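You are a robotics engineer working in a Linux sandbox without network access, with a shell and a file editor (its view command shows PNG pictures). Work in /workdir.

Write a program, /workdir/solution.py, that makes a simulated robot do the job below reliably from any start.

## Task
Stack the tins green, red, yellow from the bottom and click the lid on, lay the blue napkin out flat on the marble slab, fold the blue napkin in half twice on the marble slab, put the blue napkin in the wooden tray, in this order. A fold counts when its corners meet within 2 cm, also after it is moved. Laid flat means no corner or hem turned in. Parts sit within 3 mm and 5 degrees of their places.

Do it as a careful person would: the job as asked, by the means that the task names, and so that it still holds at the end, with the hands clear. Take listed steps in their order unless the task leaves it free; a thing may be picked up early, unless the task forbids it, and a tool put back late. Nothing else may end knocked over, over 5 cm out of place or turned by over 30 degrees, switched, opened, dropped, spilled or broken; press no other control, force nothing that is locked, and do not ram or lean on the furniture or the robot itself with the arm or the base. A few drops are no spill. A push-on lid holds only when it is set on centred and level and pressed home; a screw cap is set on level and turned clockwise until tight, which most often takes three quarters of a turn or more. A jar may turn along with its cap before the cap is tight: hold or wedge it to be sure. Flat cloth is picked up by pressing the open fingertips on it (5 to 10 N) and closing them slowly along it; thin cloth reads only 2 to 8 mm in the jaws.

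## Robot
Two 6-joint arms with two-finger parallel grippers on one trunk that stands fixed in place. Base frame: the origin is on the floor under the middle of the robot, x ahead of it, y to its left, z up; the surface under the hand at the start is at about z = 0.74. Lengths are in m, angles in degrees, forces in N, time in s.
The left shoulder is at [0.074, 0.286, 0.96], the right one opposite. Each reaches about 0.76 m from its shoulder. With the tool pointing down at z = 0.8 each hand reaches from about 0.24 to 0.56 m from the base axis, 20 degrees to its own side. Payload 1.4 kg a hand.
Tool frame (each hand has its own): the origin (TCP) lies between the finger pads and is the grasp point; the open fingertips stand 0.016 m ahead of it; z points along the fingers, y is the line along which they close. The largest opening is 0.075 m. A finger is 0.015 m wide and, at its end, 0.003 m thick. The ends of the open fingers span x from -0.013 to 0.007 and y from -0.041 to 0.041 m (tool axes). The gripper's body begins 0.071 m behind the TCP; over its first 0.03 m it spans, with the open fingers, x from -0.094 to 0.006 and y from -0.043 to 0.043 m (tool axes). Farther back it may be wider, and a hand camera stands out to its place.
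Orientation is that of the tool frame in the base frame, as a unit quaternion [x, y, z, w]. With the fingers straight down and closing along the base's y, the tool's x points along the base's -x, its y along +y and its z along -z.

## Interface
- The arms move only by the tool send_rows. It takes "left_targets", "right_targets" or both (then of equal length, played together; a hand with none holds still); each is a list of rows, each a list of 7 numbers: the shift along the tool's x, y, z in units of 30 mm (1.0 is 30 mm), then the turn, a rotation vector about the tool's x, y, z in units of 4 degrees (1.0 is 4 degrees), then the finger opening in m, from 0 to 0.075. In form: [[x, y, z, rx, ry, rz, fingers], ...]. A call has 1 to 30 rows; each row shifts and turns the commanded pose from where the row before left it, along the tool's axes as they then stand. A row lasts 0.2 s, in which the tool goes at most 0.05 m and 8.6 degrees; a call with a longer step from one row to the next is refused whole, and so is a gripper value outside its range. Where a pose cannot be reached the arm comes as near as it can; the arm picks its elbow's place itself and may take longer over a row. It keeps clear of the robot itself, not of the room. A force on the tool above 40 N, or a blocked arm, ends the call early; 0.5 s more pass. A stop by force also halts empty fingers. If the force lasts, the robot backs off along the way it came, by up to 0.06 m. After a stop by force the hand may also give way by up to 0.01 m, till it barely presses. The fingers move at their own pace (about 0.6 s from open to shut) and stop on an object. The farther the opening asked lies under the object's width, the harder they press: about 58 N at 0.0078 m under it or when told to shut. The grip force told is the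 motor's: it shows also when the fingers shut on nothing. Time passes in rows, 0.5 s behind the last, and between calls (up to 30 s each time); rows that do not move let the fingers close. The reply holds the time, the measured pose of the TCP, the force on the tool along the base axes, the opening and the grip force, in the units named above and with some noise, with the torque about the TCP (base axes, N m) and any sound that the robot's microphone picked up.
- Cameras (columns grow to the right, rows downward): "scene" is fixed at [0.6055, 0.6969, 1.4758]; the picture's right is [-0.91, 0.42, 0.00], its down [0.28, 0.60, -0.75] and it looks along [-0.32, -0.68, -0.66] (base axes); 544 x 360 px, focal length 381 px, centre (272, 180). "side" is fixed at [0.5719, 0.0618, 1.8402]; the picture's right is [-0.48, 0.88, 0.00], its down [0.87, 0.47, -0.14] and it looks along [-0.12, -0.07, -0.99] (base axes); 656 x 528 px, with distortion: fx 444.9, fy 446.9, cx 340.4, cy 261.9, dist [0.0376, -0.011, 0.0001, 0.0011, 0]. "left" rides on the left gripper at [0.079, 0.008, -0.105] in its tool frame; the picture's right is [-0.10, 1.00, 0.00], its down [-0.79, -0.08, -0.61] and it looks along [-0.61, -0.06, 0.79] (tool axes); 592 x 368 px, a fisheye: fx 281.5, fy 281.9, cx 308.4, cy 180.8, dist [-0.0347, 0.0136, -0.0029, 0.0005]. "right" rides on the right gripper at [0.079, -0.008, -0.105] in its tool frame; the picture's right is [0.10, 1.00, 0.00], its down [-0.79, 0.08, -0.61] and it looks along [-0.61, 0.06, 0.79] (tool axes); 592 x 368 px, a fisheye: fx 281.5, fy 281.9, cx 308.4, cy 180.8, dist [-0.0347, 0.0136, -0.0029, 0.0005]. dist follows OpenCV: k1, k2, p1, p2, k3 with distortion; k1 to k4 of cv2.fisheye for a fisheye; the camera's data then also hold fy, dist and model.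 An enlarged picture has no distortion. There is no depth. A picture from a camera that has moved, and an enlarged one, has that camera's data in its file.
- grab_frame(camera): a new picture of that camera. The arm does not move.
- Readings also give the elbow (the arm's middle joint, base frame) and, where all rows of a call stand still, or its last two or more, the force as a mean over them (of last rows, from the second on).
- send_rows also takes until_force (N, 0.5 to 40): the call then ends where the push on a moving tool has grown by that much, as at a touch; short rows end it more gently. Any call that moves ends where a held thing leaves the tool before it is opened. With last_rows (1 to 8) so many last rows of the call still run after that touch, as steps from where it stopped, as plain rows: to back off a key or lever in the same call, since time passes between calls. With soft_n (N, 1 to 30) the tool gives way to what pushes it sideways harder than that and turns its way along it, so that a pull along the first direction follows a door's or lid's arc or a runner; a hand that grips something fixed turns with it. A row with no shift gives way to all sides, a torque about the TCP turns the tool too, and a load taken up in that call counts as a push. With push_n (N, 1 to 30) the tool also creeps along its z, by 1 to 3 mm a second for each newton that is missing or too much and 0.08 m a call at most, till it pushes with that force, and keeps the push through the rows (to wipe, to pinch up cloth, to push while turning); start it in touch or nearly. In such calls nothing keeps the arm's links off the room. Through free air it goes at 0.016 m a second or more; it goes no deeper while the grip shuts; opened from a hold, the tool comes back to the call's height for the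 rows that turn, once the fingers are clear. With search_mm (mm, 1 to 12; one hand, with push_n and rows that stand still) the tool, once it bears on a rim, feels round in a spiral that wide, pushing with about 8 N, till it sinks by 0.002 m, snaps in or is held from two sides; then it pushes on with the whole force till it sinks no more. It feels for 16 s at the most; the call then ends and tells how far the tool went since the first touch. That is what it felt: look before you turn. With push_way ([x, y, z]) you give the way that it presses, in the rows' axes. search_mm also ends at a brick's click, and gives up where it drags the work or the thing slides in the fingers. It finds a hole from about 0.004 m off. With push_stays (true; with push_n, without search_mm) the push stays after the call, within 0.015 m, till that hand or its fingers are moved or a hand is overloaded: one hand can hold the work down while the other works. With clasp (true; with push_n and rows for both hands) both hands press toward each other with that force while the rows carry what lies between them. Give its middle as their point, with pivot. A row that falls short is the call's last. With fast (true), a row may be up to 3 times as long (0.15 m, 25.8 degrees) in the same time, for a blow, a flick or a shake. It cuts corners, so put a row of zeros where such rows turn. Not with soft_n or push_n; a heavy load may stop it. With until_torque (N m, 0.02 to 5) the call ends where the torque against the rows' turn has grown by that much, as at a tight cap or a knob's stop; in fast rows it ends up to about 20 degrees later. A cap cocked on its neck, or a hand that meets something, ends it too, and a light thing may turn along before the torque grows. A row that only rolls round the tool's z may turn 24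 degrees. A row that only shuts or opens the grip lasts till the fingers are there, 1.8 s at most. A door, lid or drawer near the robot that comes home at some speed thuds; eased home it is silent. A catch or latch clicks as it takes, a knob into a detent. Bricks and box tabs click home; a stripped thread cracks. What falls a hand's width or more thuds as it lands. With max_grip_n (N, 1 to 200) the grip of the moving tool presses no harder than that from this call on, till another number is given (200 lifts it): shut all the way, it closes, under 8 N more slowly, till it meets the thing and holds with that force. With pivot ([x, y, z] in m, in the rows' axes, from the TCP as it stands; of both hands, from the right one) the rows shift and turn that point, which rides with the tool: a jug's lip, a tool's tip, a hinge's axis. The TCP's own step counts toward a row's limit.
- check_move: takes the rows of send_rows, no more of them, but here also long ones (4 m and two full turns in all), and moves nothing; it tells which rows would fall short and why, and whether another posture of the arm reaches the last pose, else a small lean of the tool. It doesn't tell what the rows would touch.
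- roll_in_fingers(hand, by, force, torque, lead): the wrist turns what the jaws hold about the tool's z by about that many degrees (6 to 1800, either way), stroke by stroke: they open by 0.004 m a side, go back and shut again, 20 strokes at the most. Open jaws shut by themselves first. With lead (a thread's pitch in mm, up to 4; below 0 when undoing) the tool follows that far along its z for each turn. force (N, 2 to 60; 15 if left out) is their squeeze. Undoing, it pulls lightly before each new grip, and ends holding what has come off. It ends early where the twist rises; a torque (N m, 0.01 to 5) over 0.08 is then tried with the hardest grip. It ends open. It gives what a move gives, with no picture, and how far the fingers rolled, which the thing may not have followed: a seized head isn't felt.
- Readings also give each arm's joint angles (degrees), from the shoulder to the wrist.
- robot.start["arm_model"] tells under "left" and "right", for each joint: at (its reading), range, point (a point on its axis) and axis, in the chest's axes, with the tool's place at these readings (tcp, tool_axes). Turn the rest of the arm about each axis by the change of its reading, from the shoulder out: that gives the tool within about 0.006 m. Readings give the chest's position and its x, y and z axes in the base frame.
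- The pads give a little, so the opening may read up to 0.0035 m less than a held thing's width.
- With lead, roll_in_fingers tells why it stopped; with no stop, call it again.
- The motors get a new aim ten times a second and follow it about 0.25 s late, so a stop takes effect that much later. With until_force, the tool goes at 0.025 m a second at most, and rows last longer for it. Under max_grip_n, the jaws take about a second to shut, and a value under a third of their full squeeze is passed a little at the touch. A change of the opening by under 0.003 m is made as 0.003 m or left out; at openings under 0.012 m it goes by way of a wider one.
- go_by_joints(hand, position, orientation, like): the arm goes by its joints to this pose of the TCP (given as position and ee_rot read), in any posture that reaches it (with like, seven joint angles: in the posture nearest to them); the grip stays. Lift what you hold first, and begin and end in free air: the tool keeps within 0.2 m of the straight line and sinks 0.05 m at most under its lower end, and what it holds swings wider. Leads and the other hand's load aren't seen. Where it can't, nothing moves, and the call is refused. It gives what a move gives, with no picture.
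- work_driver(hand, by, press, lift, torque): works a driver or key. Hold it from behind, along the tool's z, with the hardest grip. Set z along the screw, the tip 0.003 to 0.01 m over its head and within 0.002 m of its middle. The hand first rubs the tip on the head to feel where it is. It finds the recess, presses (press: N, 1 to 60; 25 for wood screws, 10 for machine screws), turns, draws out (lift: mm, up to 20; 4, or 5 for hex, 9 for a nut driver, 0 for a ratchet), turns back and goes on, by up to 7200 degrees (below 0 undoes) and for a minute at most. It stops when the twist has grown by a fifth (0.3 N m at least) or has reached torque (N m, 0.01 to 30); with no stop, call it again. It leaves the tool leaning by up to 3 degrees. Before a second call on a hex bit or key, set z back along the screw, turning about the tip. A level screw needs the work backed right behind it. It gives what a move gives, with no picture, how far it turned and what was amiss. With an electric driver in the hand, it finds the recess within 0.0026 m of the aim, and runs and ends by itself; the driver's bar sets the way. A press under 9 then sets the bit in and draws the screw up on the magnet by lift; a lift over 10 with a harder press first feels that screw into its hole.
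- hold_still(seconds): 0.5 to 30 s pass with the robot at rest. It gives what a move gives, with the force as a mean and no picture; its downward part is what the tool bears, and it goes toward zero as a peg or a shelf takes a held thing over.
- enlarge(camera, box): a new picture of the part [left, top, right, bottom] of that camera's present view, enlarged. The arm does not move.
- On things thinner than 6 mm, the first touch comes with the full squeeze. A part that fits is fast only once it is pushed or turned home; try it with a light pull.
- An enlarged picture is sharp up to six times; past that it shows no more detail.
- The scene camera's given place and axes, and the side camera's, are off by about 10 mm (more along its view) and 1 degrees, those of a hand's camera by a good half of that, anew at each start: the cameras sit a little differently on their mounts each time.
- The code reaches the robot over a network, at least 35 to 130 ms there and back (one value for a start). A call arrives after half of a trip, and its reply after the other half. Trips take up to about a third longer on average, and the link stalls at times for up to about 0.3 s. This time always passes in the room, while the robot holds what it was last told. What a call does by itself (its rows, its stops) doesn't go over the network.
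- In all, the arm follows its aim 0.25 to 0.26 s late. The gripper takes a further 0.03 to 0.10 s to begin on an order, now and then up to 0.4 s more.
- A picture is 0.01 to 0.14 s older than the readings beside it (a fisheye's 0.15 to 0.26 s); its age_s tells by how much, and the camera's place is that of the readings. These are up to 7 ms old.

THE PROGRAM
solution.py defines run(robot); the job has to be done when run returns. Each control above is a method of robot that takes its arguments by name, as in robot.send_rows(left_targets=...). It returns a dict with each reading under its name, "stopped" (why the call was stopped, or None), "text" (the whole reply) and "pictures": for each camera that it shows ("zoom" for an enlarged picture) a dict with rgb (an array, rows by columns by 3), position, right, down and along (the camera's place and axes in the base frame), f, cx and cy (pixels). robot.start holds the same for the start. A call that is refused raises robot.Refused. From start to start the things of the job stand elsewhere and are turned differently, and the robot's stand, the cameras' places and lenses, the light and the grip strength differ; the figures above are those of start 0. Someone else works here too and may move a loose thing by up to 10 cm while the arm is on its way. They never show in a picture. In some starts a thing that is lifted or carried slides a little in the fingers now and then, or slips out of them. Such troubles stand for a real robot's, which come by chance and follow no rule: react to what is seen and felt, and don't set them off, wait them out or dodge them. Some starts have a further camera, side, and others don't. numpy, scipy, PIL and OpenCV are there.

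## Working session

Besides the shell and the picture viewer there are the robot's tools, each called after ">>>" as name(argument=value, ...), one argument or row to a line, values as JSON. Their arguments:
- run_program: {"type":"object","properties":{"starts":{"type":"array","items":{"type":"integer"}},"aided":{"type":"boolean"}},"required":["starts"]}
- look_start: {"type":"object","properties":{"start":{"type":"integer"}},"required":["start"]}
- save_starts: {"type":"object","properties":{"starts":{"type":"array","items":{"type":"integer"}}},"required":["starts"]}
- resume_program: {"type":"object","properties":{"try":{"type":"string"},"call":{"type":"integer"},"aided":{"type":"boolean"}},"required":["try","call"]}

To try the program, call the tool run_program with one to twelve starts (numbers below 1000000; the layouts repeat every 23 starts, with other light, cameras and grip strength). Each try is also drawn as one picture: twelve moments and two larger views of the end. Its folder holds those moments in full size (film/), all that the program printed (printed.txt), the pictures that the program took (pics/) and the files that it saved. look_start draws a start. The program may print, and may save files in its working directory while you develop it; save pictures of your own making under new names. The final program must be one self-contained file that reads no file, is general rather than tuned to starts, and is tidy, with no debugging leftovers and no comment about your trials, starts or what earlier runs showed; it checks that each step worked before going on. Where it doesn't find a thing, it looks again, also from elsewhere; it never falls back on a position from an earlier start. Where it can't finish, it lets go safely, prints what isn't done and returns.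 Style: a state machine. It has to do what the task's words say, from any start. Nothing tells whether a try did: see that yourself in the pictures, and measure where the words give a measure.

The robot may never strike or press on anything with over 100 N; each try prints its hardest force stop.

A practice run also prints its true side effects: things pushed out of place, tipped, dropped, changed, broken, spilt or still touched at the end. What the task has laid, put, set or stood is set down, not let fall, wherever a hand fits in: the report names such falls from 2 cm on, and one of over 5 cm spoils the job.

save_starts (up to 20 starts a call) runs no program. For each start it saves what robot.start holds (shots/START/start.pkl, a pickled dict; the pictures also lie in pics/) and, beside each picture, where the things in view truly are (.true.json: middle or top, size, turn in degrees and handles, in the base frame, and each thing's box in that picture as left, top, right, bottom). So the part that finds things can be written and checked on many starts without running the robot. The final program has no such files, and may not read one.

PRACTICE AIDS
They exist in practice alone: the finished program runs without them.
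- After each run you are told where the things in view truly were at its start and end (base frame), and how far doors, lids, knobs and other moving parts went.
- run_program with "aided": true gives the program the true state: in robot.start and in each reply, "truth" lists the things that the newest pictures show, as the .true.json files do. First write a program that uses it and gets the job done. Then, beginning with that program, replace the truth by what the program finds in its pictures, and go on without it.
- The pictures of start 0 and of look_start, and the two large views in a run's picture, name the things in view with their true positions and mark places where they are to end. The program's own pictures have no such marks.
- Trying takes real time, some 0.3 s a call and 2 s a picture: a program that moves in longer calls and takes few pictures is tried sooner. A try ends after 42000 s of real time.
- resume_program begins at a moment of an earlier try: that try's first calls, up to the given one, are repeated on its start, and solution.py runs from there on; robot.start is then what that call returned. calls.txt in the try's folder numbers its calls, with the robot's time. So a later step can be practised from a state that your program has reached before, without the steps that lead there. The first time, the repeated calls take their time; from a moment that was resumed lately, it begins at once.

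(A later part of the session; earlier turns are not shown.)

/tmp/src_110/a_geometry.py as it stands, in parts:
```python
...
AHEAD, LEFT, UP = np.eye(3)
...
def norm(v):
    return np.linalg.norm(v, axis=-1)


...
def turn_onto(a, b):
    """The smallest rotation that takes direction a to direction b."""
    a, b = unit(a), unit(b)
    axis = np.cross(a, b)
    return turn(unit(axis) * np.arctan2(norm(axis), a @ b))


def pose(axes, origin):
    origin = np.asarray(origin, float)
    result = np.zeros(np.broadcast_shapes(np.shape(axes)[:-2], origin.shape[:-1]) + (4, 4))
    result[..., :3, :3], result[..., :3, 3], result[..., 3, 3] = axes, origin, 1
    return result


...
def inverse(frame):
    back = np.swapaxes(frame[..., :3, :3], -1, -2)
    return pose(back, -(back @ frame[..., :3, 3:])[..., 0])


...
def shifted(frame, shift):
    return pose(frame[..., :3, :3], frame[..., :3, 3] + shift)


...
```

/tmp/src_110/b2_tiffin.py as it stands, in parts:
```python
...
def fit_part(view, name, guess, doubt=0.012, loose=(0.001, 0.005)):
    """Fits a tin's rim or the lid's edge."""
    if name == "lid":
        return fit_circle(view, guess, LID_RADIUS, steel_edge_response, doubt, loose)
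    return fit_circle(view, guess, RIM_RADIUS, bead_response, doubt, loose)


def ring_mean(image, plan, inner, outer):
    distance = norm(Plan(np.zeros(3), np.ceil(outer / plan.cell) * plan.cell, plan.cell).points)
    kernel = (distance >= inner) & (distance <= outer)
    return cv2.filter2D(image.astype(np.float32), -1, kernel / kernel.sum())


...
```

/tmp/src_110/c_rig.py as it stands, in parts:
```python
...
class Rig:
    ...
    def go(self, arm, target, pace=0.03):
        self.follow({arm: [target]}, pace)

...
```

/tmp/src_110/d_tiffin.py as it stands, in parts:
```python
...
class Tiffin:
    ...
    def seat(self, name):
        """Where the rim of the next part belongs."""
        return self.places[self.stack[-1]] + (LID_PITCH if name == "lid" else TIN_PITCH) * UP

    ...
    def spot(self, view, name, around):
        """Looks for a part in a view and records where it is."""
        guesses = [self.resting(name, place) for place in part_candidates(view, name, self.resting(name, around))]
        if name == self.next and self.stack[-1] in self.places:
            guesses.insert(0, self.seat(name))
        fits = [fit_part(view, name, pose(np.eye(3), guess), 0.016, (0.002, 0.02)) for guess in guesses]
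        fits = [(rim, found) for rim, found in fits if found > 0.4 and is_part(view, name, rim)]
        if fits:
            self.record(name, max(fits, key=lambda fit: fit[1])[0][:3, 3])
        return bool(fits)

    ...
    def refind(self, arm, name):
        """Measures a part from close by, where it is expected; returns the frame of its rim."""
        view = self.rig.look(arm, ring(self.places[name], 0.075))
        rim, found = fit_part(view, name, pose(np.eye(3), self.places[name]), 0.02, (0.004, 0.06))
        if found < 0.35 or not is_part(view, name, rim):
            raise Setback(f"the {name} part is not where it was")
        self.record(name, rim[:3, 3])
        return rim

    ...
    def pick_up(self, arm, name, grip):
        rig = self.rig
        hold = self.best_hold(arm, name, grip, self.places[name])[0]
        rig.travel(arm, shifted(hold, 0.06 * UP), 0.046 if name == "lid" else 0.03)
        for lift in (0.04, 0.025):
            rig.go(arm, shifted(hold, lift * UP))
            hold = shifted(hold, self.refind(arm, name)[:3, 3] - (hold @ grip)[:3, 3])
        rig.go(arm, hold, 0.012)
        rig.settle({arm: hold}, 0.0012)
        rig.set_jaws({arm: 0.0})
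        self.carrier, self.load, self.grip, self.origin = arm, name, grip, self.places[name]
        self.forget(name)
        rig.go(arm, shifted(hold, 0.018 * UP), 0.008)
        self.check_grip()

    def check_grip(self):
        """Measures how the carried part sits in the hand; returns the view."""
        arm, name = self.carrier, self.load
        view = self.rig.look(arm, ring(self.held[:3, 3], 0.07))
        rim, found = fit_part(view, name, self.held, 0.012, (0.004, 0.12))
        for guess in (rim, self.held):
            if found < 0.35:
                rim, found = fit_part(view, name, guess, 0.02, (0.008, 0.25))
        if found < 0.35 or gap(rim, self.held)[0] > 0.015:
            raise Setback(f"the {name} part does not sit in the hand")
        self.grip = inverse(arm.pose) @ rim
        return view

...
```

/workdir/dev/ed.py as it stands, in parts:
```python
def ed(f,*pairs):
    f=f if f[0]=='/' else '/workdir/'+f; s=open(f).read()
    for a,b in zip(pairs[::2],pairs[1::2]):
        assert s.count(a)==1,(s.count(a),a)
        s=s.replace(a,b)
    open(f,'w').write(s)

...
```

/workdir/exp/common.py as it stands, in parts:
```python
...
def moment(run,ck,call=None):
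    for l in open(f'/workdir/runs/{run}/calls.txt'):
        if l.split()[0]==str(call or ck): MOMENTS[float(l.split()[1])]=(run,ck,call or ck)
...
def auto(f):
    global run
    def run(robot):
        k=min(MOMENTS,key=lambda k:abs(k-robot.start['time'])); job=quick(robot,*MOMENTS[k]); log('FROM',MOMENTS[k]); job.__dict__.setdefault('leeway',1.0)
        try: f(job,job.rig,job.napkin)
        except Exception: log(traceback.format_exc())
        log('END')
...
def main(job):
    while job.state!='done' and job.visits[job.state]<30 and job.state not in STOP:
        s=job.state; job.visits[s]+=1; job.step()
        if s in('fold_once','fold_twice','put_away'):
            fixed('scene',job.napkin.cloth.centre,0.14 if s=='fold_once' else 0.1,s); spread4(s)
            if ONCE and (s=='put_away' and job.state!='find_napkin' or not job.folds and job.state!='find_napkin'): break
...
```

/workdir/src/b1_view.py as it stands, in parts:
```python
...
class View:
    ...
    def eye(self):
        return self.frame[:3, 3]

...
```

View /workdir/view/v.png

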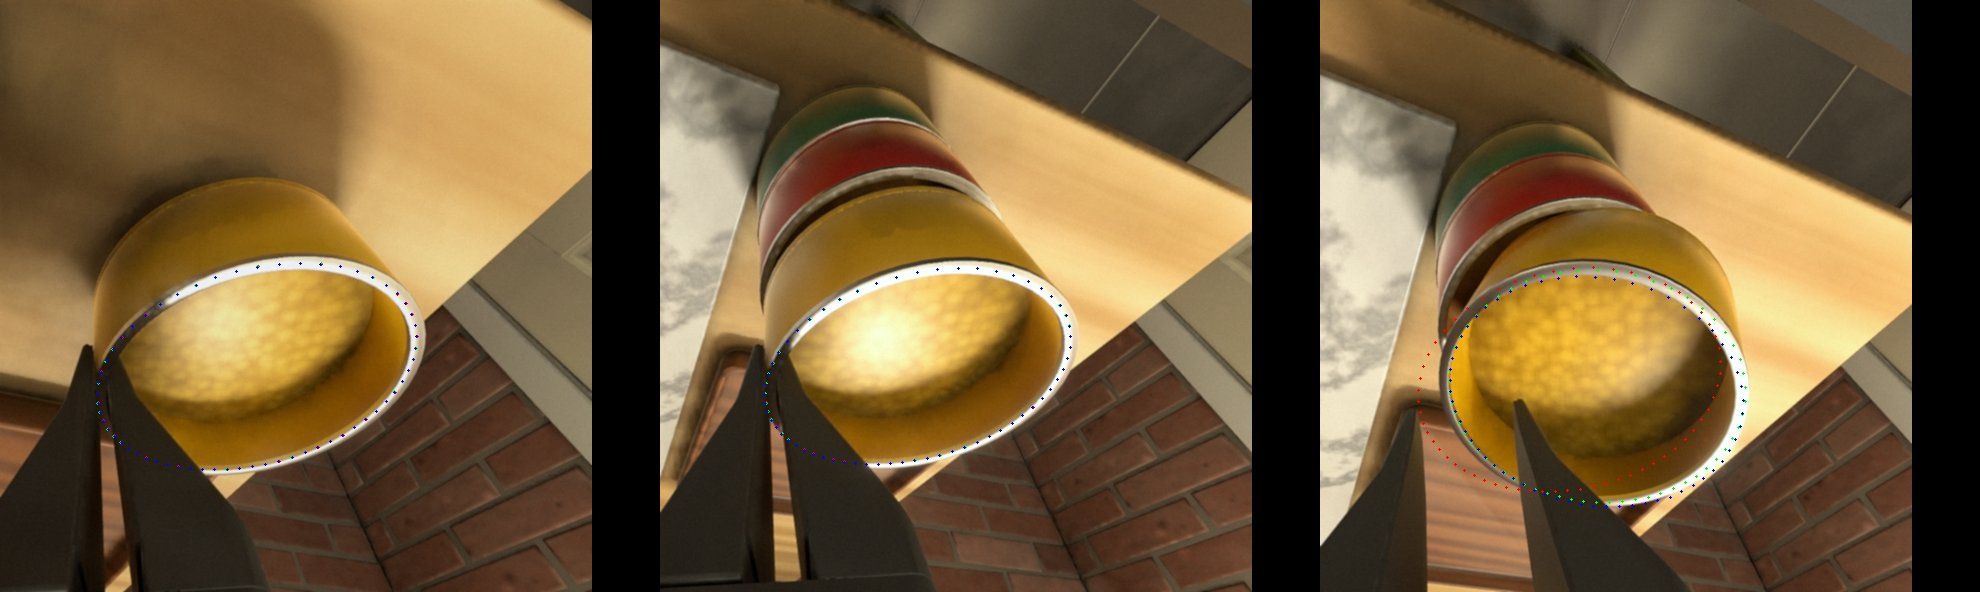

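```bash
cd /workdir; cp -r src /tmp/src_138; python3 - <<'EOF'
import sys; sys.path.insert(0,'dev')
from ed import *
ed('src/b2_tiffin.py','''def ring_mean(''','''def fit_tilted(view, name, guess, doubt, loose):
    """Fits a part that is most likely as level as guessed, but may be far from it."""
    rim, found = fit_part(view, name, guess, doubt, loose)
    if found > 0.45:
        return rim, found
    fits = [fit_part(view, name, fit_part(view, name, start, 0.02, (0.008, 0.25))[0], 0.005, (0.004, 0.12)) for start in (rim, guess)]
    best = max(fits, key=lambda fit: fit[1])
    return best if best[1] > found + 0.1 or found < 0.35 else (rim, found)


def ring_mean(''')
ed('src/d_tiffin.py','''        if name == self.next and self.stack[-1] in self.places:
            guesses.insert(0, self.seat(name))
        fits = [fit_part(view, name, pose(np.eye(3), guess), 0.016, (0.002, 0.02)) for guess in guesses]
''','''        fits = [fit_part(view, name, pose(np.eye(3), guess), 0.016, (0.002, 0.02)) for guess in guesses]
        if name == self.next and self.stack[-1] in self.places:
            fits.append(fit_tilted(view, name, pose(np.eye(3), self.seat(name)), 0.016, (0.002, 0.02)))
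''',
"rim, found = fit_part(view, name, pose(np.eye(3), self.places[name]), 0.02, (0.004, 0.06))","rim, found = fit_tilted(view, name, pose(np.eye(3), self.places[name]), 0.02, (0.004, 0.06))",
'''        for lift in (0.04, 0.025):
            rig.go(arm, shifted(hold, lift * UP))
            hold = shifted(hold, self.refind(arm, name)[:3, 3] - (hold @ grip)[:3, 3])
''','''        upright = (hold @ grip)[:3, :3]
        for lift in (0.04, 0.025):
            rig.go(arm, shifted(hold, lift * (hold @ grip)[:3, 2]))
            rim = self.refind(arm, name)
            tilt = norm(rim[:2, 2])
            hold = pose(turn_onto(UP, rim[:3, 2]) @ upright if tilt > 0.07 else upright, rim[:3, 3]) @ inverse(grip)
''',
"rig.go(arm, shifted(hold, 0.018 * UP), 0.008)","rig.go(arm, shifted(hold, (0.018 + 0.07 * tilt) * UP), 0.008)",
'''        rim, found = fit_part(view, name, self.held, 0.012, (0.004, 0.12))
        for guess in (rim, self.held):
            if found < 0.35:
                rim, found = fit_part(view, name, guess, 0.02, (0.008, 0.25))
''','''        rim, found = fit_tilted(view, name, self.held, 0.012, (0.004, 0.12))
''')
EOF
for r in 099 111 119; do for d in runs/${r}_*; do echo -n "$(basename $d): "; grep -E "PLAN|SETBACK (move|find_p)" $d/log.txt | head -12 | awk '{if($4=="PLAN") printf "%s/%s ", $5, substr($6,1,1); else printf "! "}'; echo; done; done
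cat > exp/k.py <<'EOF'
moment('119_start2',209)
STOP=('find_napkin',)
def f(job,rig,n): main(job)
auto(f)
EOF
dev/x.sh exp/common.py exp/k.py
```

```text
099_start15: 
111_start21: red/l ! red/l yellow/l lid/r lid/l 
111_start23: red/r red/l yellow/l lid/r lid/l 
111_start27: red/l ! red/l yellow/l lid/l 
111_start28: red/l red/l yellow/l lid/l 
111_start30: red/l yellow/l lid/l 
111_start32: red/r red/l yellow/l lid/r lid/l 
111_start33: red/l yellow/l lid/l 
111_start34: red/l ! red/l yellow/l lid/l 
111_start36: 
111_start39: red/r red/l red/l yellow/l lid/r lid/l 
111_start40: red/r red/l ! red/l yellow/l lid/r lid/l 
111_start41: red/l yellow/l lid/r lid/l 
119_start1: red/l yellow/l lid/r lid/l 
119_start18: red/l yellow/l lid/r lid/l 
119_start2: red/l red/l yellow/l ! yellow/l ! ! yellow/l ! ! ! ! 
119_start21: red/l red/l red/l yellow/l lid/r lid/l 
119_start22: red/l yellow/l lid/r lid/l 
119_start27: red/l yellow/l lid/l 
119_start3: red/l yellow/l lid/r lid/l 
119_start32: red/r red/l red/l yellow/l yellow/l lid/r lid/l 
119_start4: red/l ! red/l yellow/l lid/l ! lid/l 
119_start41: red/l yellow/l lid/r lid/l 
119_start6: red/l yellow/l lid/r lid/l 
119_start9: red/r red/l red/l yellow/l ! yellow/l lid/r lid/l 
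```

>>> resume_program(
  try="119_start2",
  call=209,
  aided=true,
)

```text
start 2: the program ran to its end; ended at 583 s after 332 calls; force stops 1, the hardest at 40 N; side effects: none; picture: runs/139_start2/film.png
truly, at the start (base frame, m): green tiffin tin middle [0.255, 0.22, 0.763], turned -70.0 degrees; red tiffin tin middle [0.269, -0.24, 0.763], turned -93.0 degrees; yellow tiffin tin middle [0.295, 0.35, 0.763], turned 24.0 degrees; tiffin lid middle [0.378, -0.393, 0.754], turned 108.0 degrees; blue napkin middle [0.535, -0.304, 0.763], its own corners [[0.539, -0.291, 0.741], [0.62, -0.354, 0.741], [0.563, -0.262, 0.741], [0.437, -0.247, 0.742]], 16% lying open; marble slab top [0.41, -0.01, 0.75], turned -90.0 degrees; lunch tray top [0.484, 0.3, 0.745], turned -90.0 degrees; wooden tray middle [0.484, 0.3, 0.751], turned -90.0 degrees
truly, at the end (base frame, m): green tiffin tin middle [0.259, 0.22, 0.763], turned -67.0 degrees; red tiffin tin middle [0.26, 0.221, 0.803], turned -99.0 degrees; yellow tiffin tin middle [0.26, 0.22, 0.843], turned 71.0 degrees; tiffin lid middle [0.26, 0.22, 0.874], turned -180.0 degrees; blue napkin middle [0.535, -0.304, 0.763], its own corners [[0.539, -0.291, 0.741], [0.62, -0.354, 0.741], [0.563, -0.262, 0.741], [0.437, -0.247, 0.742]], 16% lying open; marble slab top [0.41, -0.01, 0.75], turned -90.0 degrees; lunch tray top [0.484, 0.3, 0.745], turned -90.0 degrees; wooden tray middle [0.484, 0.3, 0.751], turned -90.0 degrees
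```

```bash
cd /workdir; cat runs/139_start2/log.txt | cut -c1-150 | head -50; cat src/a_geometry.py | sed -n 1,21p; grep -n "^def \|^class " src/a_geometry.py src/b1_view.py
```

```text
05:25:22
[209 240s 0r] FROM ('119_start2', 209, 209)
[216 248s 9r] STATE -> move_part
[216 248s 9r] PLAN yellow left [0.2577 0.2288 0.8644]
[220 253s 13r]   refind yellow [0.2571 0.2248 0.8686] [  3.9 -20. ]
[223 255s 16r]   refind yellow [0.2564 0.2258 0.8685] [  4.  -20.3]
[232 264s 28r]   grip yellow [ -3.8  42.  -14.4] tilt [  3.8 -20.7] open 0.0034
[236 272s 42r]   grip yellow [ -3.8  41.3 -15.3] tilt [0.7 0.6] open 0.0034
[239 274s 45r]   grip yellow [ -3.6  41.1 -15.7] tilt [0.3 0.2] open 0.0034
[239 274s 45r]   aimed (array([ 1.,  4., 59.]), 1) [-0.   1.9 61.8]
[244 278s 52r]   grip yellow [ -3.3  41.4 -16. ] tilt [ 1.2 -1.7] open 0.0034
[261 292s 80r]   refind yellow [0.2582 0.2277 0.8684] [-4.5 -4.6]
[261 292s 80r] STATE -> move_part
[262 295s 82r] PLAN yellow left [0.2568 0.228  0.8642]
[266 299s 86r]   refind yellow [0.2582 0.2274 0.8686] [-4.1 -5. ]
[269 301s 89r]   refind yellow [0.2596 0.228  0.868 ] [-4.2 -5.4]
[275 306s 98r]   grip yellow [ -6.4  41.8 -17.2] tilt [-1.2 -7.7] open 0.0038
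[279 314s 109r]   grip yellow [ -8.9  44.4 -14.2] tilt [-1.2  0.8] open 0.0038
[283 317s 114r]   grip yellow [ -8.8  44.4 -14.3] tilt [-0.  0.] open 0.0038
[283 317s 114r]   aimed (array([-2.,  0., 63.]), 0) [ 0.3  1.2 61.8]
[287 320s 119r]   grip yellow [ -8.9  44.5 -14.1] tilt [ 0.2 -0.3] open 0.0038
[300 331s 137r]   refind yellow [0.2609 0.2288 0.8666] [2.5 5.2]
[300 331s 137r] STATE -> move_part
[301 333s 139r] PLAN yellow left [0.259  0.2283 0.864 ]
[305 337s 144r]   refind yellow [0.26   0.2284 0.8669] [3.  4.9]
[308 339s 146r]   refind yellow [0.2601 0.228  0.8679] [3.1 5.3]
[314 345s 154r]   grip yellow [ -7.2  43.6 -14.4] tilt [4.6 3.6] open 0.0036
[318 352s 166r]   grip yellow [ -5.1  41.2 -17.3] tilt [ 1.6 -0.2] open 0.0036
[322 355s 172r]   grip yellow [ -4.8  40.9 -17.8] tilt [ 0.3 -0.1] open 0.0036
[322 355s 172r]   aimed (array([ 1.,  2., 59.]), 2) [-0.9  1.1 62.2]
[327 359s 178r]   grip yellow [ -4.8  40.8 -17.9] tilt [0.1 0.2] open 0.0036
[340 370s 200r]   refind yellow [0.2602 0.226  0.8629] [-5.1 -9.8]
[340 370s 200r] STATE -> move_part
[341 372s 202r] PLAN yellow left [0.2611 0.2288 0.864 ]
[345 376s 206r]   refind yellow [0.2596 0.226  0.8619] [-3.1 -7.7]
[348 379s 209r]   refind yellow [0.2586 0.2254 0.8686] [ -9.2 -16.6]
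[354 385s 218r]   grip yellow [ -6.   42.1 -15.9] tilt [ -9.4 -17.7] open 0.0038
[358 393s 229r]   grip yellow [ -8.9  44.7 -12.5] tilt [-1.4  0.6] open 0.0038
[362 396s 233r]   grip yellow [ -8.7  44.5 -12.7] tilt [-0.1 -0.1] open 0.0038
[362 396s 233r]   aimed (array([-1., -2., 63.]), 1) [ 0.9 -0.2 62.1]
[367 399s 239r]   grip yellow [ -8.9  44.8 -12.2] tilt [ 0.3 -0.3] open 0.0038
[379 410s 253r]   refind yellow [0.2617 0.2288 0.8659] [5.2 2. ]
[379 410s 253r] STATE -> move_part
[380 412s 255r] PLAN yellow left [0.2599 0.2279 0.8636]
[384 416s 259r]   refind yellow [0.2621 0.2273 0.8673] [6.1 1. ]
[387 418s 261r]   refind yellow [0.262  0.2277 0.867 ] [5.9 1.3]
[395 425s 270r]   grip yellow [ -4.6  41.1 -16. ] tilt [7.5 0.4] open 0.0034
[399 433s 280r]   grip yellow [ -4.6  41.  -16.3] tilt [ 0.2 -0.6] open 0.0034
[403 436s 285r]   grip yellow [ -4.6  41.1 -16.3] tilt [-0.4  0.3] open 0.0034
[403 436s 285r]   aimed (array([ 2.,  1., 60.]), 2) [ 0.8  0.1 62.5]
"""Stacks and closes a tiffin, then spreads a napkin, folds it twice and puts it in the tray.

Everything is measured with the hand cameras. The marble slab serves as the target against
which the arms are calibrated, and as the reference in every later picture.
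"""
import collections
import contextlib
import functools
import itertools
from dataclasses import dataclass

import cv2
import numpy as np
from scipy import ndimage
from scipy.optimize import least_squares
from scipy.spatial.distance import cdist
from scipy.spatial.transform import Rotation

HANDS = ("left", "right")
AHEAD, LEFT, UP = np.eye(3)
FINGERS_DOWN = np.diag([-1.0, 1.0, -1.0])
src/a_geometry.py:41:class Setback(Exception):
src/a_geometry.py:47:def norm(v):
src/a_geometry.py:51:def unit(v):
src/a_geometry.py:56:def turn(rotvec):
src/a_geometry.py:61:def rotvec_of(matrix):
src/a_geometry.py:65:def turn_onto(a, b):
src/a_geometry.py:72:def pose(axes, origin):
src/a_geometry.py:79:def small_pose(six):
src/a_geometry.py:83:def inverse(frame):
src/a_geometry.py:88:def apply(frame, points):
src/a_geometry.py:94:def shifted(frame, shift):
src/a_geometry.py:98:def blend(a, b, shares):
src/a_geometry.py:104:def gap(a, b):
src/a_geometry.py:110:def at_height(xy, z):
src/a_geometry.py:115:def level(v):
src/a_geometry.py:119:def heading(angle):
src/a_geometry.py:123:def bearing(v):
src/a_geometry.py:127:def wrap(angle, period=2 * np.pi):
src/a_geometry.py:131:def yawed(angle):
src/a_geometry.py:135:def ring(centre, radius, count=12):
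src/a_geometry.py:139:def disc(centre, radius):
src/a_geometry.py:143:def combinations(*ranges):
src/a_geometry.py:147:def hand_pose(tip, yaw, tilt, towards=None):
src/a_geometry.py:154:class Square:
src/a_geometry.py:174:class Chain:
src/b1_view.py:5:class View:
src/b1_view.py:61:class Plan:
src/b1_view.py:80:def peak_offset(before, peak, after):
src/b1_view.py:87:def looks_like_marble(rgb):
src/b1_view.py:92:def looks_like_wood(rgb):
src/b1_view.py:97:def best_square(plan, votes, side):
src/b1_view.py:110:def find_slab(view):
src/b1_view.py:117:def slab_edges(view, slab, doubt):
src/b1_view.py:149:def edge_misfit(frame, edges, slab):
src/b1_view.py:156:def white_balance(views, slab):
src/b1_view.py:163:def find_fingertips(view, expected):
```

```bash
cd /workdir && wc -l src/*.py exp/*.py dev/*.py && cat src/e_napkin.py
```

```text
   243 src/a_geometry.py
   180 src/b1_view.py
   127 src/b2_tiffin.py
   141 src/b3_napkin.py
   455 src/c_rig.py
   269 src/d_tiffin.py
   242 src/e_cloth.py
   319 src/e_napkin.py
   114 src/f_job.py
    26 exp/c1.py
    12 exp/c2.py
    18 exp/c3.py
    15 exp/c4.py
    23 exp/cal3.py
    24 exp/cal4.py
    23 exp/calib.py
    50 exp/common.py
    49 exp/common2.py
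    61 exp/common3.py
    60 exp/common4.py
     8 exp/d1.py
    28 exp/d2.py
    15 exp/d3.py
    25 exp/d4.py
    14 exp/d5.py
    24 exp/d6.py
     9 exp/d7.py
    22 exp/d8.py
    25 exp/e1.py
     5 exp/f1.py
    24 exp/f2.py
     4 exp/f3.py
     8 exp/f4.py
    12 exp/f5.py
     1 exp/film.py
     1 exp/full.py
     2 exp/g.py
    17 exp/g1.py
    24 exp/g2.py
     8 exp/g3.py
     3 exp/g4.py
   149 exp/geom0.py
    26 exp/h.py
    20 exp/i.py
    33 exp/ident.py
    17 exp/j.py
     4 exp/k.py
   104 exp/lib0.py
    40 exp/loop1.py
    25 exp/p.py
    19 exp/probe.py
    21 exp/s1.py
    18 exp/s2.py
    27 exp/t1.py
    78 exp/view0.py
     8 exp/w1.py
    16 dev/cal1.py
    27 dev/cal2.py
    15 dev/cal5.py
    71 dev/clothhooks.py
    46 dev/dry.py
    24 dev/dry2.py
    16 dev/dry3.py
    20 dev/dry4.py
     9 dev/ed.py
    40 dev/hooks.py
    19 dev/id2.py
    32 dev/jobhooks.py
    28 dev/lib.py
     7 dev/m.py
    19 dev/mont.py
    29 dev/n.py
    25 dev/naps.py
    13 dev/seq.py
    15 dev/show.py
    13 dev/summ.py
    15 dev/t.py
    23 dev/t_cloth.py
    11 dev/t_cyc.py
    19 dev/t_f1.py
    22 dev/t_f1b.py
    13 dev/t_f1c.py
    20 dev/t_fit.py
    24 dev/t_fold.py
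    23 dev/t_kin.py
    26 dev/t_relief.py
    22 dev/t_tins.py
    11 dev/t_tips.py
    17 dev/t_tray.py
     7 dev/v.py
     5 dev/v1.py
    11 dev/v2.py
     9 dev/vv.py
  4081 total


# The way of a hem onto the hem beneath: how far beyond that, and how high.
FOLD_ARCH = np.array([[-0.194, 0.075], [-0.124, 0.105], [-0.066, 0.075], [-0.018, 0.032], [-0.005, 0.013]])


def within_reach(middle, sides, reach):
    """Draws a point between the hands towards the robot till neither hand is farther than reach from its arm's foot."""
    limits = [arm.chain.foot[0] + np.sqrt(reach ** 2 - (middle + side - arm.chain.foot)[1] ** 2) for arm, side in sides.items()]
    return np.r_[min(middle[0], *limits), middle[1:]]


class Napkin:
    """The napkin: how it lies, and how it is spread, folded and put away."""

    def __init__(self, rig):
        self.rig, self.hands = rig, ClothHands(rig)
        self.cloth, self.swatches, self.offsets = None, [], None

    @property
    def bench(self):
        """The near middle of the place, in reach of both arms, where the napkin is spread."""
        x, y, z = self.rig.slab.centre
        return np.array([max(x - 0.13, 0.29), y - 0.12, z])

    @property
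    def home(self):
        """Where the middle of the flat napkin belongs: on the slab, its near hem not too close to be pinched."""
        x, y, z = self.rig.slab.centre
        return np.array([max(x, min(x + 0.022, 0.39)), y, z])

    def lane(self):
        """Where the middle of the doubled napkin belongs: near where it comes to lie, but easy to fold again."""
        strip = np.array([[-1, -2, 0], [1, -2, 0], [1, 2, 0], [-1, 2, 0]]) * NAPKIN_SIDE / 4
        return min((self.home + ahead * AHEAD for ahead in (0.07, 0.02, -0.03, -0.08)),
                   key=lambda middle: self.plan_second_fold(middle + strip)[0] - 15 * middle[0])

    # ------------------------------------------------------------ looking

    def ground(self, centre, reach):
        plan = Plan(centre, reach, 0.001)
        plan.points = self.rig.on_surface(plan.points)
        return plan

    def observe(self, centre, radius=0.21):
        """Looks with a free hand till all of the napkin has been seen, but for the end that the right hand may hold."""
        rig, holders, views = self.rig, self.hands.holders, []
        arm = rig.left if holders else rig.nearer(centre)
        if not holders:
            rig.rest(rig.other(arm))
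        hidden = disc(centre, radius)
        while len(hidden) > 3 and len(views) < 4:
            views.append(rig.go_look(arm, rig.on_surface(np.r_[hidden, ring(centre, radius)])))
            for top, width in (post for name, post in rig.posts.items() if name == "lid"):
                views[-1].cover(np.r_[ring(top, width + 0.004), ring(rig.on_surface(top), width + 0.004)])
            self.cloth = Cloth(self.ground(centre, 0.3), views)
            centre, hidden = self.cloth.centre, self.cloth.hidden
            if holders:
                hidden = hidden[hidden[:, 1] > self.cloth.outline[:, 1].max() - 0.15]

    def search(self):
        """Finds the napkin where it was last seen, or else round the slab."""
        slab = self.rig.slab.centre
        zones = [slab + [0.1, -0.32, 0], slab, self.bench + 0.2 * AHEAD, slab + [0.1, 0.3, 0], slab + [0, -0.55, 0]]
        for zone in zones if self.cloth is None else [self.cloth.centre, *zones]:
            with contextlib.suppress(Setback):
                return self.observe(zone)
        raise Setback("the napkin is nowhere in sight")

    def locate_tray(self):
        """Finds the tray where it was last seen, or else round the slab."""
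        rig = self.rig
        zones = [rig.slab.centre + [x, y, 0] for x, y in ((0.1, 0.32), (0.2, 0.3), (0, 0.36), (0.1, -0.32))]
        for zone in zones if rig.tray is None else [rig.tray.centre, *zones]:
            zone = at_height(zone, rig.table + TRAY_HEIGHT)
            for _ in range(2):
                view = rig.go_look(rig.nearer(zone), disc(zone, 0.19))
                score, tray = find_tray(view, zone)
                if score > 0.55 and view.shows(tray.outline(4)).mean() > 0.8:
                    rig.tray = tray
                    return
                zone = tray.centre if score > 0.3 else zone
        raise Setback("the wooden tray is not in sight")

    def shows_near_hem(self):
        right, left = self.cloth.near_hem()
        return 0.26 < norm(left - right) < 0.335 and self.cloth.share > 0.45

    def has_shape(self, depth, width, slack):
        """Whether the napkin is a rectangle of these measures, with no hem or corner in by more than a slack."""
        corners = self.cloth.corners
        sides = np.roll(corners, -1, 0) - corners
        border = (corners + np.linspace(0, 1, 12)[:, None, None] * sides).reshape(-1, 3)
        lacks = [depth, width] * 2 - norm(sides)
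        return lacks.min() > -0.03 and max(lacks.max(), self.cloth.gaps(border).max()) < slack

    def is_nearly_flat(self):
        return self.cloth.share > 0.85 and self.has_shape(NAPKIN_SIDE, NAPKIN_SIDE, 0.07)

    def is_flat(self):
        return self.has_shape(0.307, 0.307, 0.011) and self.cloth.share > 0.995

    def is_halved(self):
        return self.has_shape(0.154, 0.311, 0.025)

    def misplacement(self, place):
        """How far the napkin lies off the slab or off the place where it is folded; up to 1 does no harm."""
        ahead, aside, _ = self.cloth.corners.mean(0) - place
        overhang = self.rig.slab.beyond(self.cloth.outline).max()
        return max(overhang / 0.004, -ahead / 0.015, ahead / 0.025, abs(aside) / 0.025, abs(self.skew()) / 0.13)

    def is_quartered(self):
        return self.has_shape(0.154, 0.154, 0.025)

    def is_in_tray(self):
        return self.rig.tray.beyond(self.cloth.outline).max() < 0

    # ------------------------------------------------------------ spreading

    def best_bite(self, arm, costs, keenness):
        """The bite at the point of the outline where these costs and those of the pinch are least."""
        cloth = self.cloth
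        costs = costs + 30 * np.maximum(arm.distance(cloth.outline) - 0.6, 0)
        options = [(costs[i], Bite(cloth.outline[i], cloth.inward[i], keenness)) for i in np.argsort(costs)[:80:4]]
        return min(options, key=lambda option: option[0] + self.hands.plan_pinches({arm: option[1]})[1])[1]

    def corner_bite(self, arm):
        """A bite on a hem beside what looks most like a free corner."""
        cloth = self.cloth
        merits = 3 * cloth.cornerness + 8 * norm(cloth.outline - cloth.centre)
        tips = merits == ndimage.maximum_filter1d(merits, 21, mode="wrap")
        merits = merits[tips] + self.rig.random.normal(0, 0.3, tips.sum())
        costs = (50 * np.abs(cdist(cloth.outline, cloth.outline[tips]) - 0.03) - merits).min(1)
        return self.best_bite(arm, costs - cloth.hemness, 0.7)

    def fetch(self):
        """Brings the napkin into the right arm's reach."""
        arm = self.rig.left
        self.rig.rest(self.rig.right)
        self.hands.pinch({arm: self.corner_bite(arm)})
        self.hands.carry({arm: [arm.tip + 0.15 * UP, self.rig.slab.centre + 0.36 * UP, self.bench + [0.08, 0, 0.04]]})
        self.hands.release([arm])

    def draw_out(self):
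        """Lets the napkin hang from the right hand and drags it out to the right, so that a corner trails."""
        rig, arm, slab = self.rig, self.rig.right, self.rig.slab.centre
        start = np.array([self.bench[0] + 0.06, min(slab[1] + 0.13, 0.19), slab[2] + 0.42])
        end = rig.on_surface(start - 0.52 * LEFT) + 0.03 * UP
        rig.rest(rig.left)
        self.hands.pinch({arm: self.corner_bite(arm)})
        self.hands.carry({arm: [arm.tip + 0.15 * UP, at_height((arm.tip + start) / 2, start[2] - 0.01), *drape(start, end)]})
        self.observe(end + 0.31 * LEFT, 0.15)

    def stretch(self):
        """Takes a hem well up from the trailing corner with the left hand and lays the napkin away, folded askew."""
        rig, cloth = self.rig, self.cloth
        spokes = norm(cloth.outline - cloth.outline[norm(cloth.outline - rig.right.tip).argmax()])
        self.hands.pinch({rig.left: self.best_bite(rig.left, 25 * np.abs(spokes - 0.13) - 1.5 * cloth.hemness, 1.0)})
        span = norm(rig.left.tip - rig.right.tip) + 0.02
        sides = {rig.left: span / 2 * LEFT, rig.right: -span / 2 * LEFT}
        end = within_reach(self.bench + 0.28 * AHEAD + 0.04 * UP, sides, 0.7)
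        way = drape(self.bench + 0.27 * UP, end)
        self.hands.carry({arm: [arm.tip + 0.12 * UP, *way + side] for arm, side in sides.items()})
        self.hands.release(sides)
        self.observe(end + [-0.1, 0.04, 0], 0.23)

    def put_down(self):
        """Lowers whatever the hands still hold onto the bench and lets go."""
        hands = self.hands
        hands.holders = [arm for arm in hands.holders if hands.holds_cloth(arm)]
        if hands.holders:
            try:
                middle = np.mean([arm.tip for arm in hands.holders], axis=0)
                if middle[2] > self.bench[2] + 0.07:
                    for arm in set(self.rig.arms) - set(hands.holders):
                        self.rig.rest(arm)
                    hands.carry({arm: [arm.tip - middle + self.bench + [0.12, 0, 0.04]] for arm in hands.holders})
            finally:
                hands.release(hands.holders)

    # ------------------------------------------------------------ laying flat and folding

    def take_near_hem(self, goal):
        """Pinches the near hem with both hands; returns their offsets from its middle once it runs across, and the twist to that."""
        rig = self.rig
        right, left = self.cloth.near_hem()
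        along = unit(level(left - right))
        inward, twist = np.cross(along, UP), np.pi / 2 - bearing(along)
        plans = []
        for insets in itertools.product((0.038, 0.052, 0.066), repeat=2):
            bites = {rig.left: Bite(left - insets[0] * along, inward), rig.right: Bite(right + insets[1] * along, inward)}
            sides = {arm: (bite.edge - (left + right) / 2) @ along * LEFT for arm, bite in bites.items()}
            for arm, side in sides.items():
                bites[arm].later = self.hands.overturn(arm, goal + side, twist)
            plans.append((self.hands.plan_pinches(bites)[1] + 20 * sum(insets), bites, sides))
        _, bites, sides = min(plans, key=lambda plan: plan[0])
        self.hands.pinch(bites)
        return sides, twist

    def lay_flat(self):
        """Lets the napkin hang by its near hem beyond the slab and draws it out towards the robot."""
        slab = self.rig.slab.centre
        end = self.home - (NAPKIN_SIDE / 2 - 0.03) * AHEAD + 0.028 * UP
        taut = (NAPKIN_SIDE + 0.015) / norm(np.subtract(*self.cloth.near_hem()))
        sides, twist = self.take_near_hem(end)
        top = within_reach(slab + 0.26 * AHEAD + 0.31 * UP, sides, 0.74)
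        way = np.array([top, *drape(top - 0.05 * UP, end + 0.03 * AHEAD), end])
        self.hands.carry({arm: [arm.tip + 0.14 * UP, *way + taut * side] for arm, side in sides.items()}, twist, 0.9, 0.04)
        self.hands.release(sides)
        self.observe(slab, 0.23)

    def skew(self):
        """The turn that would set the flat napkin square to the slab."""
        near_right, far_right, far_left, near_left = self.cloth.corners
        return wrap(self.rig.slab.yaw - bearing(far_right + far_left - near_right - near_left), np.pi / 2)

    def centre(self, place):
        """Slides the napkin to a place and squares it."""
        middle = self.cloth.corners.mean(0)
        self.hands.slide(middle, place, self.skew(), bearing(place - middle), [0.02, 0, 0.05, -0.05])
        self.observe(place, 0.23)

    def scrape(self):
        """Slides the side with the worst corner off the slab and back, so that the slab's edge turns out what is tucked under."""
        slab, corners = self.rig.slab.centre, self.cloth.corners
        gaps = self.cloth.gaps(corners)
        outward = np.sign((corners[gaps.argmax()] - slab)[0]) * AHEAD
        beyond = slab + min(0.065 + max(1.7 * gaps.max(), 0.04), 0.17) * outward
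        self.hands.slide(corners.mean(0), beyond, self.skew(), bearing(outward), [0, 0.05, -0.05, 0.1, -0.1])
        self.hands.slide(beyond, self.home, 0.0, bearing(-outward), [0.1, 0.05, 0, -0.05, -0.1])
        self.observe(slab, 0.23)

    def plan_fold(self, moves, layers):
        """Cost, bites and routes by which each hand takes a point on a hem over to another point."""
        hands, bites, ways = self.hands, {}, {}
        depth, dip, pull = (PP['depth'], PP['dip'], PP['pull']) if layers == 1 else (0.032, (5, 8, 3)[hands.misses % 3], 0.012)
        for arm, (start, end) in moves.items():
            onward = unit(end - start)
            way = end + (FOLD_ARCH - [depth, 0]) @ [onward, UP]
            way[-2:, 2] += 0.006 * (layers - 1) + PP['high']
            bites[arm] = Bite(start, onward, 20.0, depth, np.radians(dip), hands.stiff_carry(arm, way[[1, -1]], np.eye(3)))
            landing = way[-1] + pull * onward
            ways[arm] = [bites[arm].middle + 0.025 * onward + 0.035 * UP, *way, landing, landing + 0.005 * UP + 0.024 * onward]
        poses, cost = hands.plan_pinches(bites)
        routes, strain = hands.plan_carry(poses, ways)
        return cost + 5 * strain, bites, {arm: route[:-1] for arm, route in routes.items()}

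    def plan_first_fold(self, corners):
        insets = np.array([[PP['inset']], [PP['inset'] - PP['widen']], [PP['inset'] - PP['widen']], [PP['inset']]])
        near_right, far_right, far_left, near_left = corners + insets * legs_of(corners)[:, 1]
        return self.plan_fold({self.rig.left: (near_left, far_left), self.rig.right: (near_right, far_right)}, 1)

    def plan_second_fold(self, corners):
        move = 0.55 * corners[2] + 0.45 * corners[3], 0.58 * corners[1] + 0.42 * corners[0]
        return min((self.plan_fold({arm: move}, 2) for arm in self.rig.arms), key=lambda plan: plan[0])

    def fold(self, bites, routes, layers):
        """Takes a hem of so many layers over and lays it down."""
        hands = self.hands
        hands.pinch(bites, layers)
        self.rig.follow(routes, 0.04 / layers)
        hands.check_hold(routes)
        hands.lay_hem({arm: route[-1] for arm, route in routes.items()}, next(iter(bites.values())).inward)

    def find_corner(self, swatch, index):
        """Looks down on one of the outline's corners; returns where the top layer has the corner that a swatch shows."""
        rig, corners = self.rig, self.cloth.corners
        guess, legs = corners[index] + 0.006 * UP, legs_of(corners)[index]
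        arm = rig.nearer(guess)
        rig.rest(rig.other(arm))
        view = rig.go_look(arm, disc(guess + 0.02 * legs.sum(0), 0.08))
        found, fit = swatch.find([view], guess + 0.005 * legs.sum(0), legs, 15, 0)
        return at_height(found if fit > 0.5 else guess, corners[index, 2])

    def top_corners(self):
        """The far right and far left corner of the doubled napkin's upper layer."""
        return np.array([self.find_corner(self.swatches[0], 1), self.find_corner(self.swatches[3], 2)])

    def fold_once(self):
        """Lays the near hem on the far one; returns by how much the corners miss each other."""
        corners = self.cloth.corners
        legs = legs_of(corners)
        self.swatches = [Swatch(self.cloth.views, *corner) for corner in zip(corners, legs)]
        self.fold(*self.plan_first_fold(corners)[1:], 1)
        self.observe(corners[1:3].mean(0) - 0.07 * AHEAD, 0.2)
        self.offsets = corners[1:3] + 0.006 * legs[1:3, 0] - self.top_corners()
        return norm(self.offsets).max()

    def fold_twice(self):
        """Lays the left end on the right one; returns by how much the top corner misses the others."""
        corners = self.cloth.corners
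        beneath, (aside, back) = corners[1], legs_of(corners)[1]
        for arm in self.rig.arms:
            self.rig.rest(arm)
        _, bites, routes = self.plan_second_fold(corners)
        self.fold(bites, routes, 2)
        self.hands.smooth(*bites, beneath + 0.005 * back + 0.016 * aside, -back, 0.012)
        self.observe(beneath + 0.07 * (aside + back), 0.13)
        return norm(self.find_corner(self.swatches[2], 1) - beneath)

    def put_away(self):
        """Pinches the packet across its last fold and draws it over the rim, that fold first."""
        rig, tray = self.rig, self.rig.tray
        arm, corners = rig.nearer(tray.centre), self.cloth.corners
        onward = max(tray.outward(np.arange(4)), key=lambda out: out @ (tray.centre - rig.slab.centre))
        edge = max((corners + np.roll(corners, 1, 0)) / 2, key=lambda middle: middle @ onward)
        spoke = edge - corners.mean(0)
        twist = wrap(bearing(onward) - bearing(spoke))
        end = at_height(tray.centre + (norm(spoke) - 0.008) * onward, rig.table + TRAY_FLOOR + 0.01)
        way = end + np.array([[-0.26, 0.025], [-0.2, 0.045], [-0.14, 0.055], [-0.09, 0.05], [-0.045, 0.035], [0, 0]]) @ [onward, UP]
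        way = way[(way - edge) @ onward >= min((end - edge) @ onward, 0)]
        bite = Bite(edge, -unit(spoke), 20.0, 0.022 + 0.003 * (self.hands.misses % 3), np.radians(8),
                    self.hands.stiff_carry(arm, way, yawed(twist)))
        rig.rest(rig.other(arm))
        self.hands.pinch({arm: bite})
        self.hands.carry({arm: [arm.tip + 0.02 * UP + 0.01 * onward, *way]}, twist, 0.0, 0.015)
        self.hands.release([arm])
        self.observe(tray.centre, 0.16)
```

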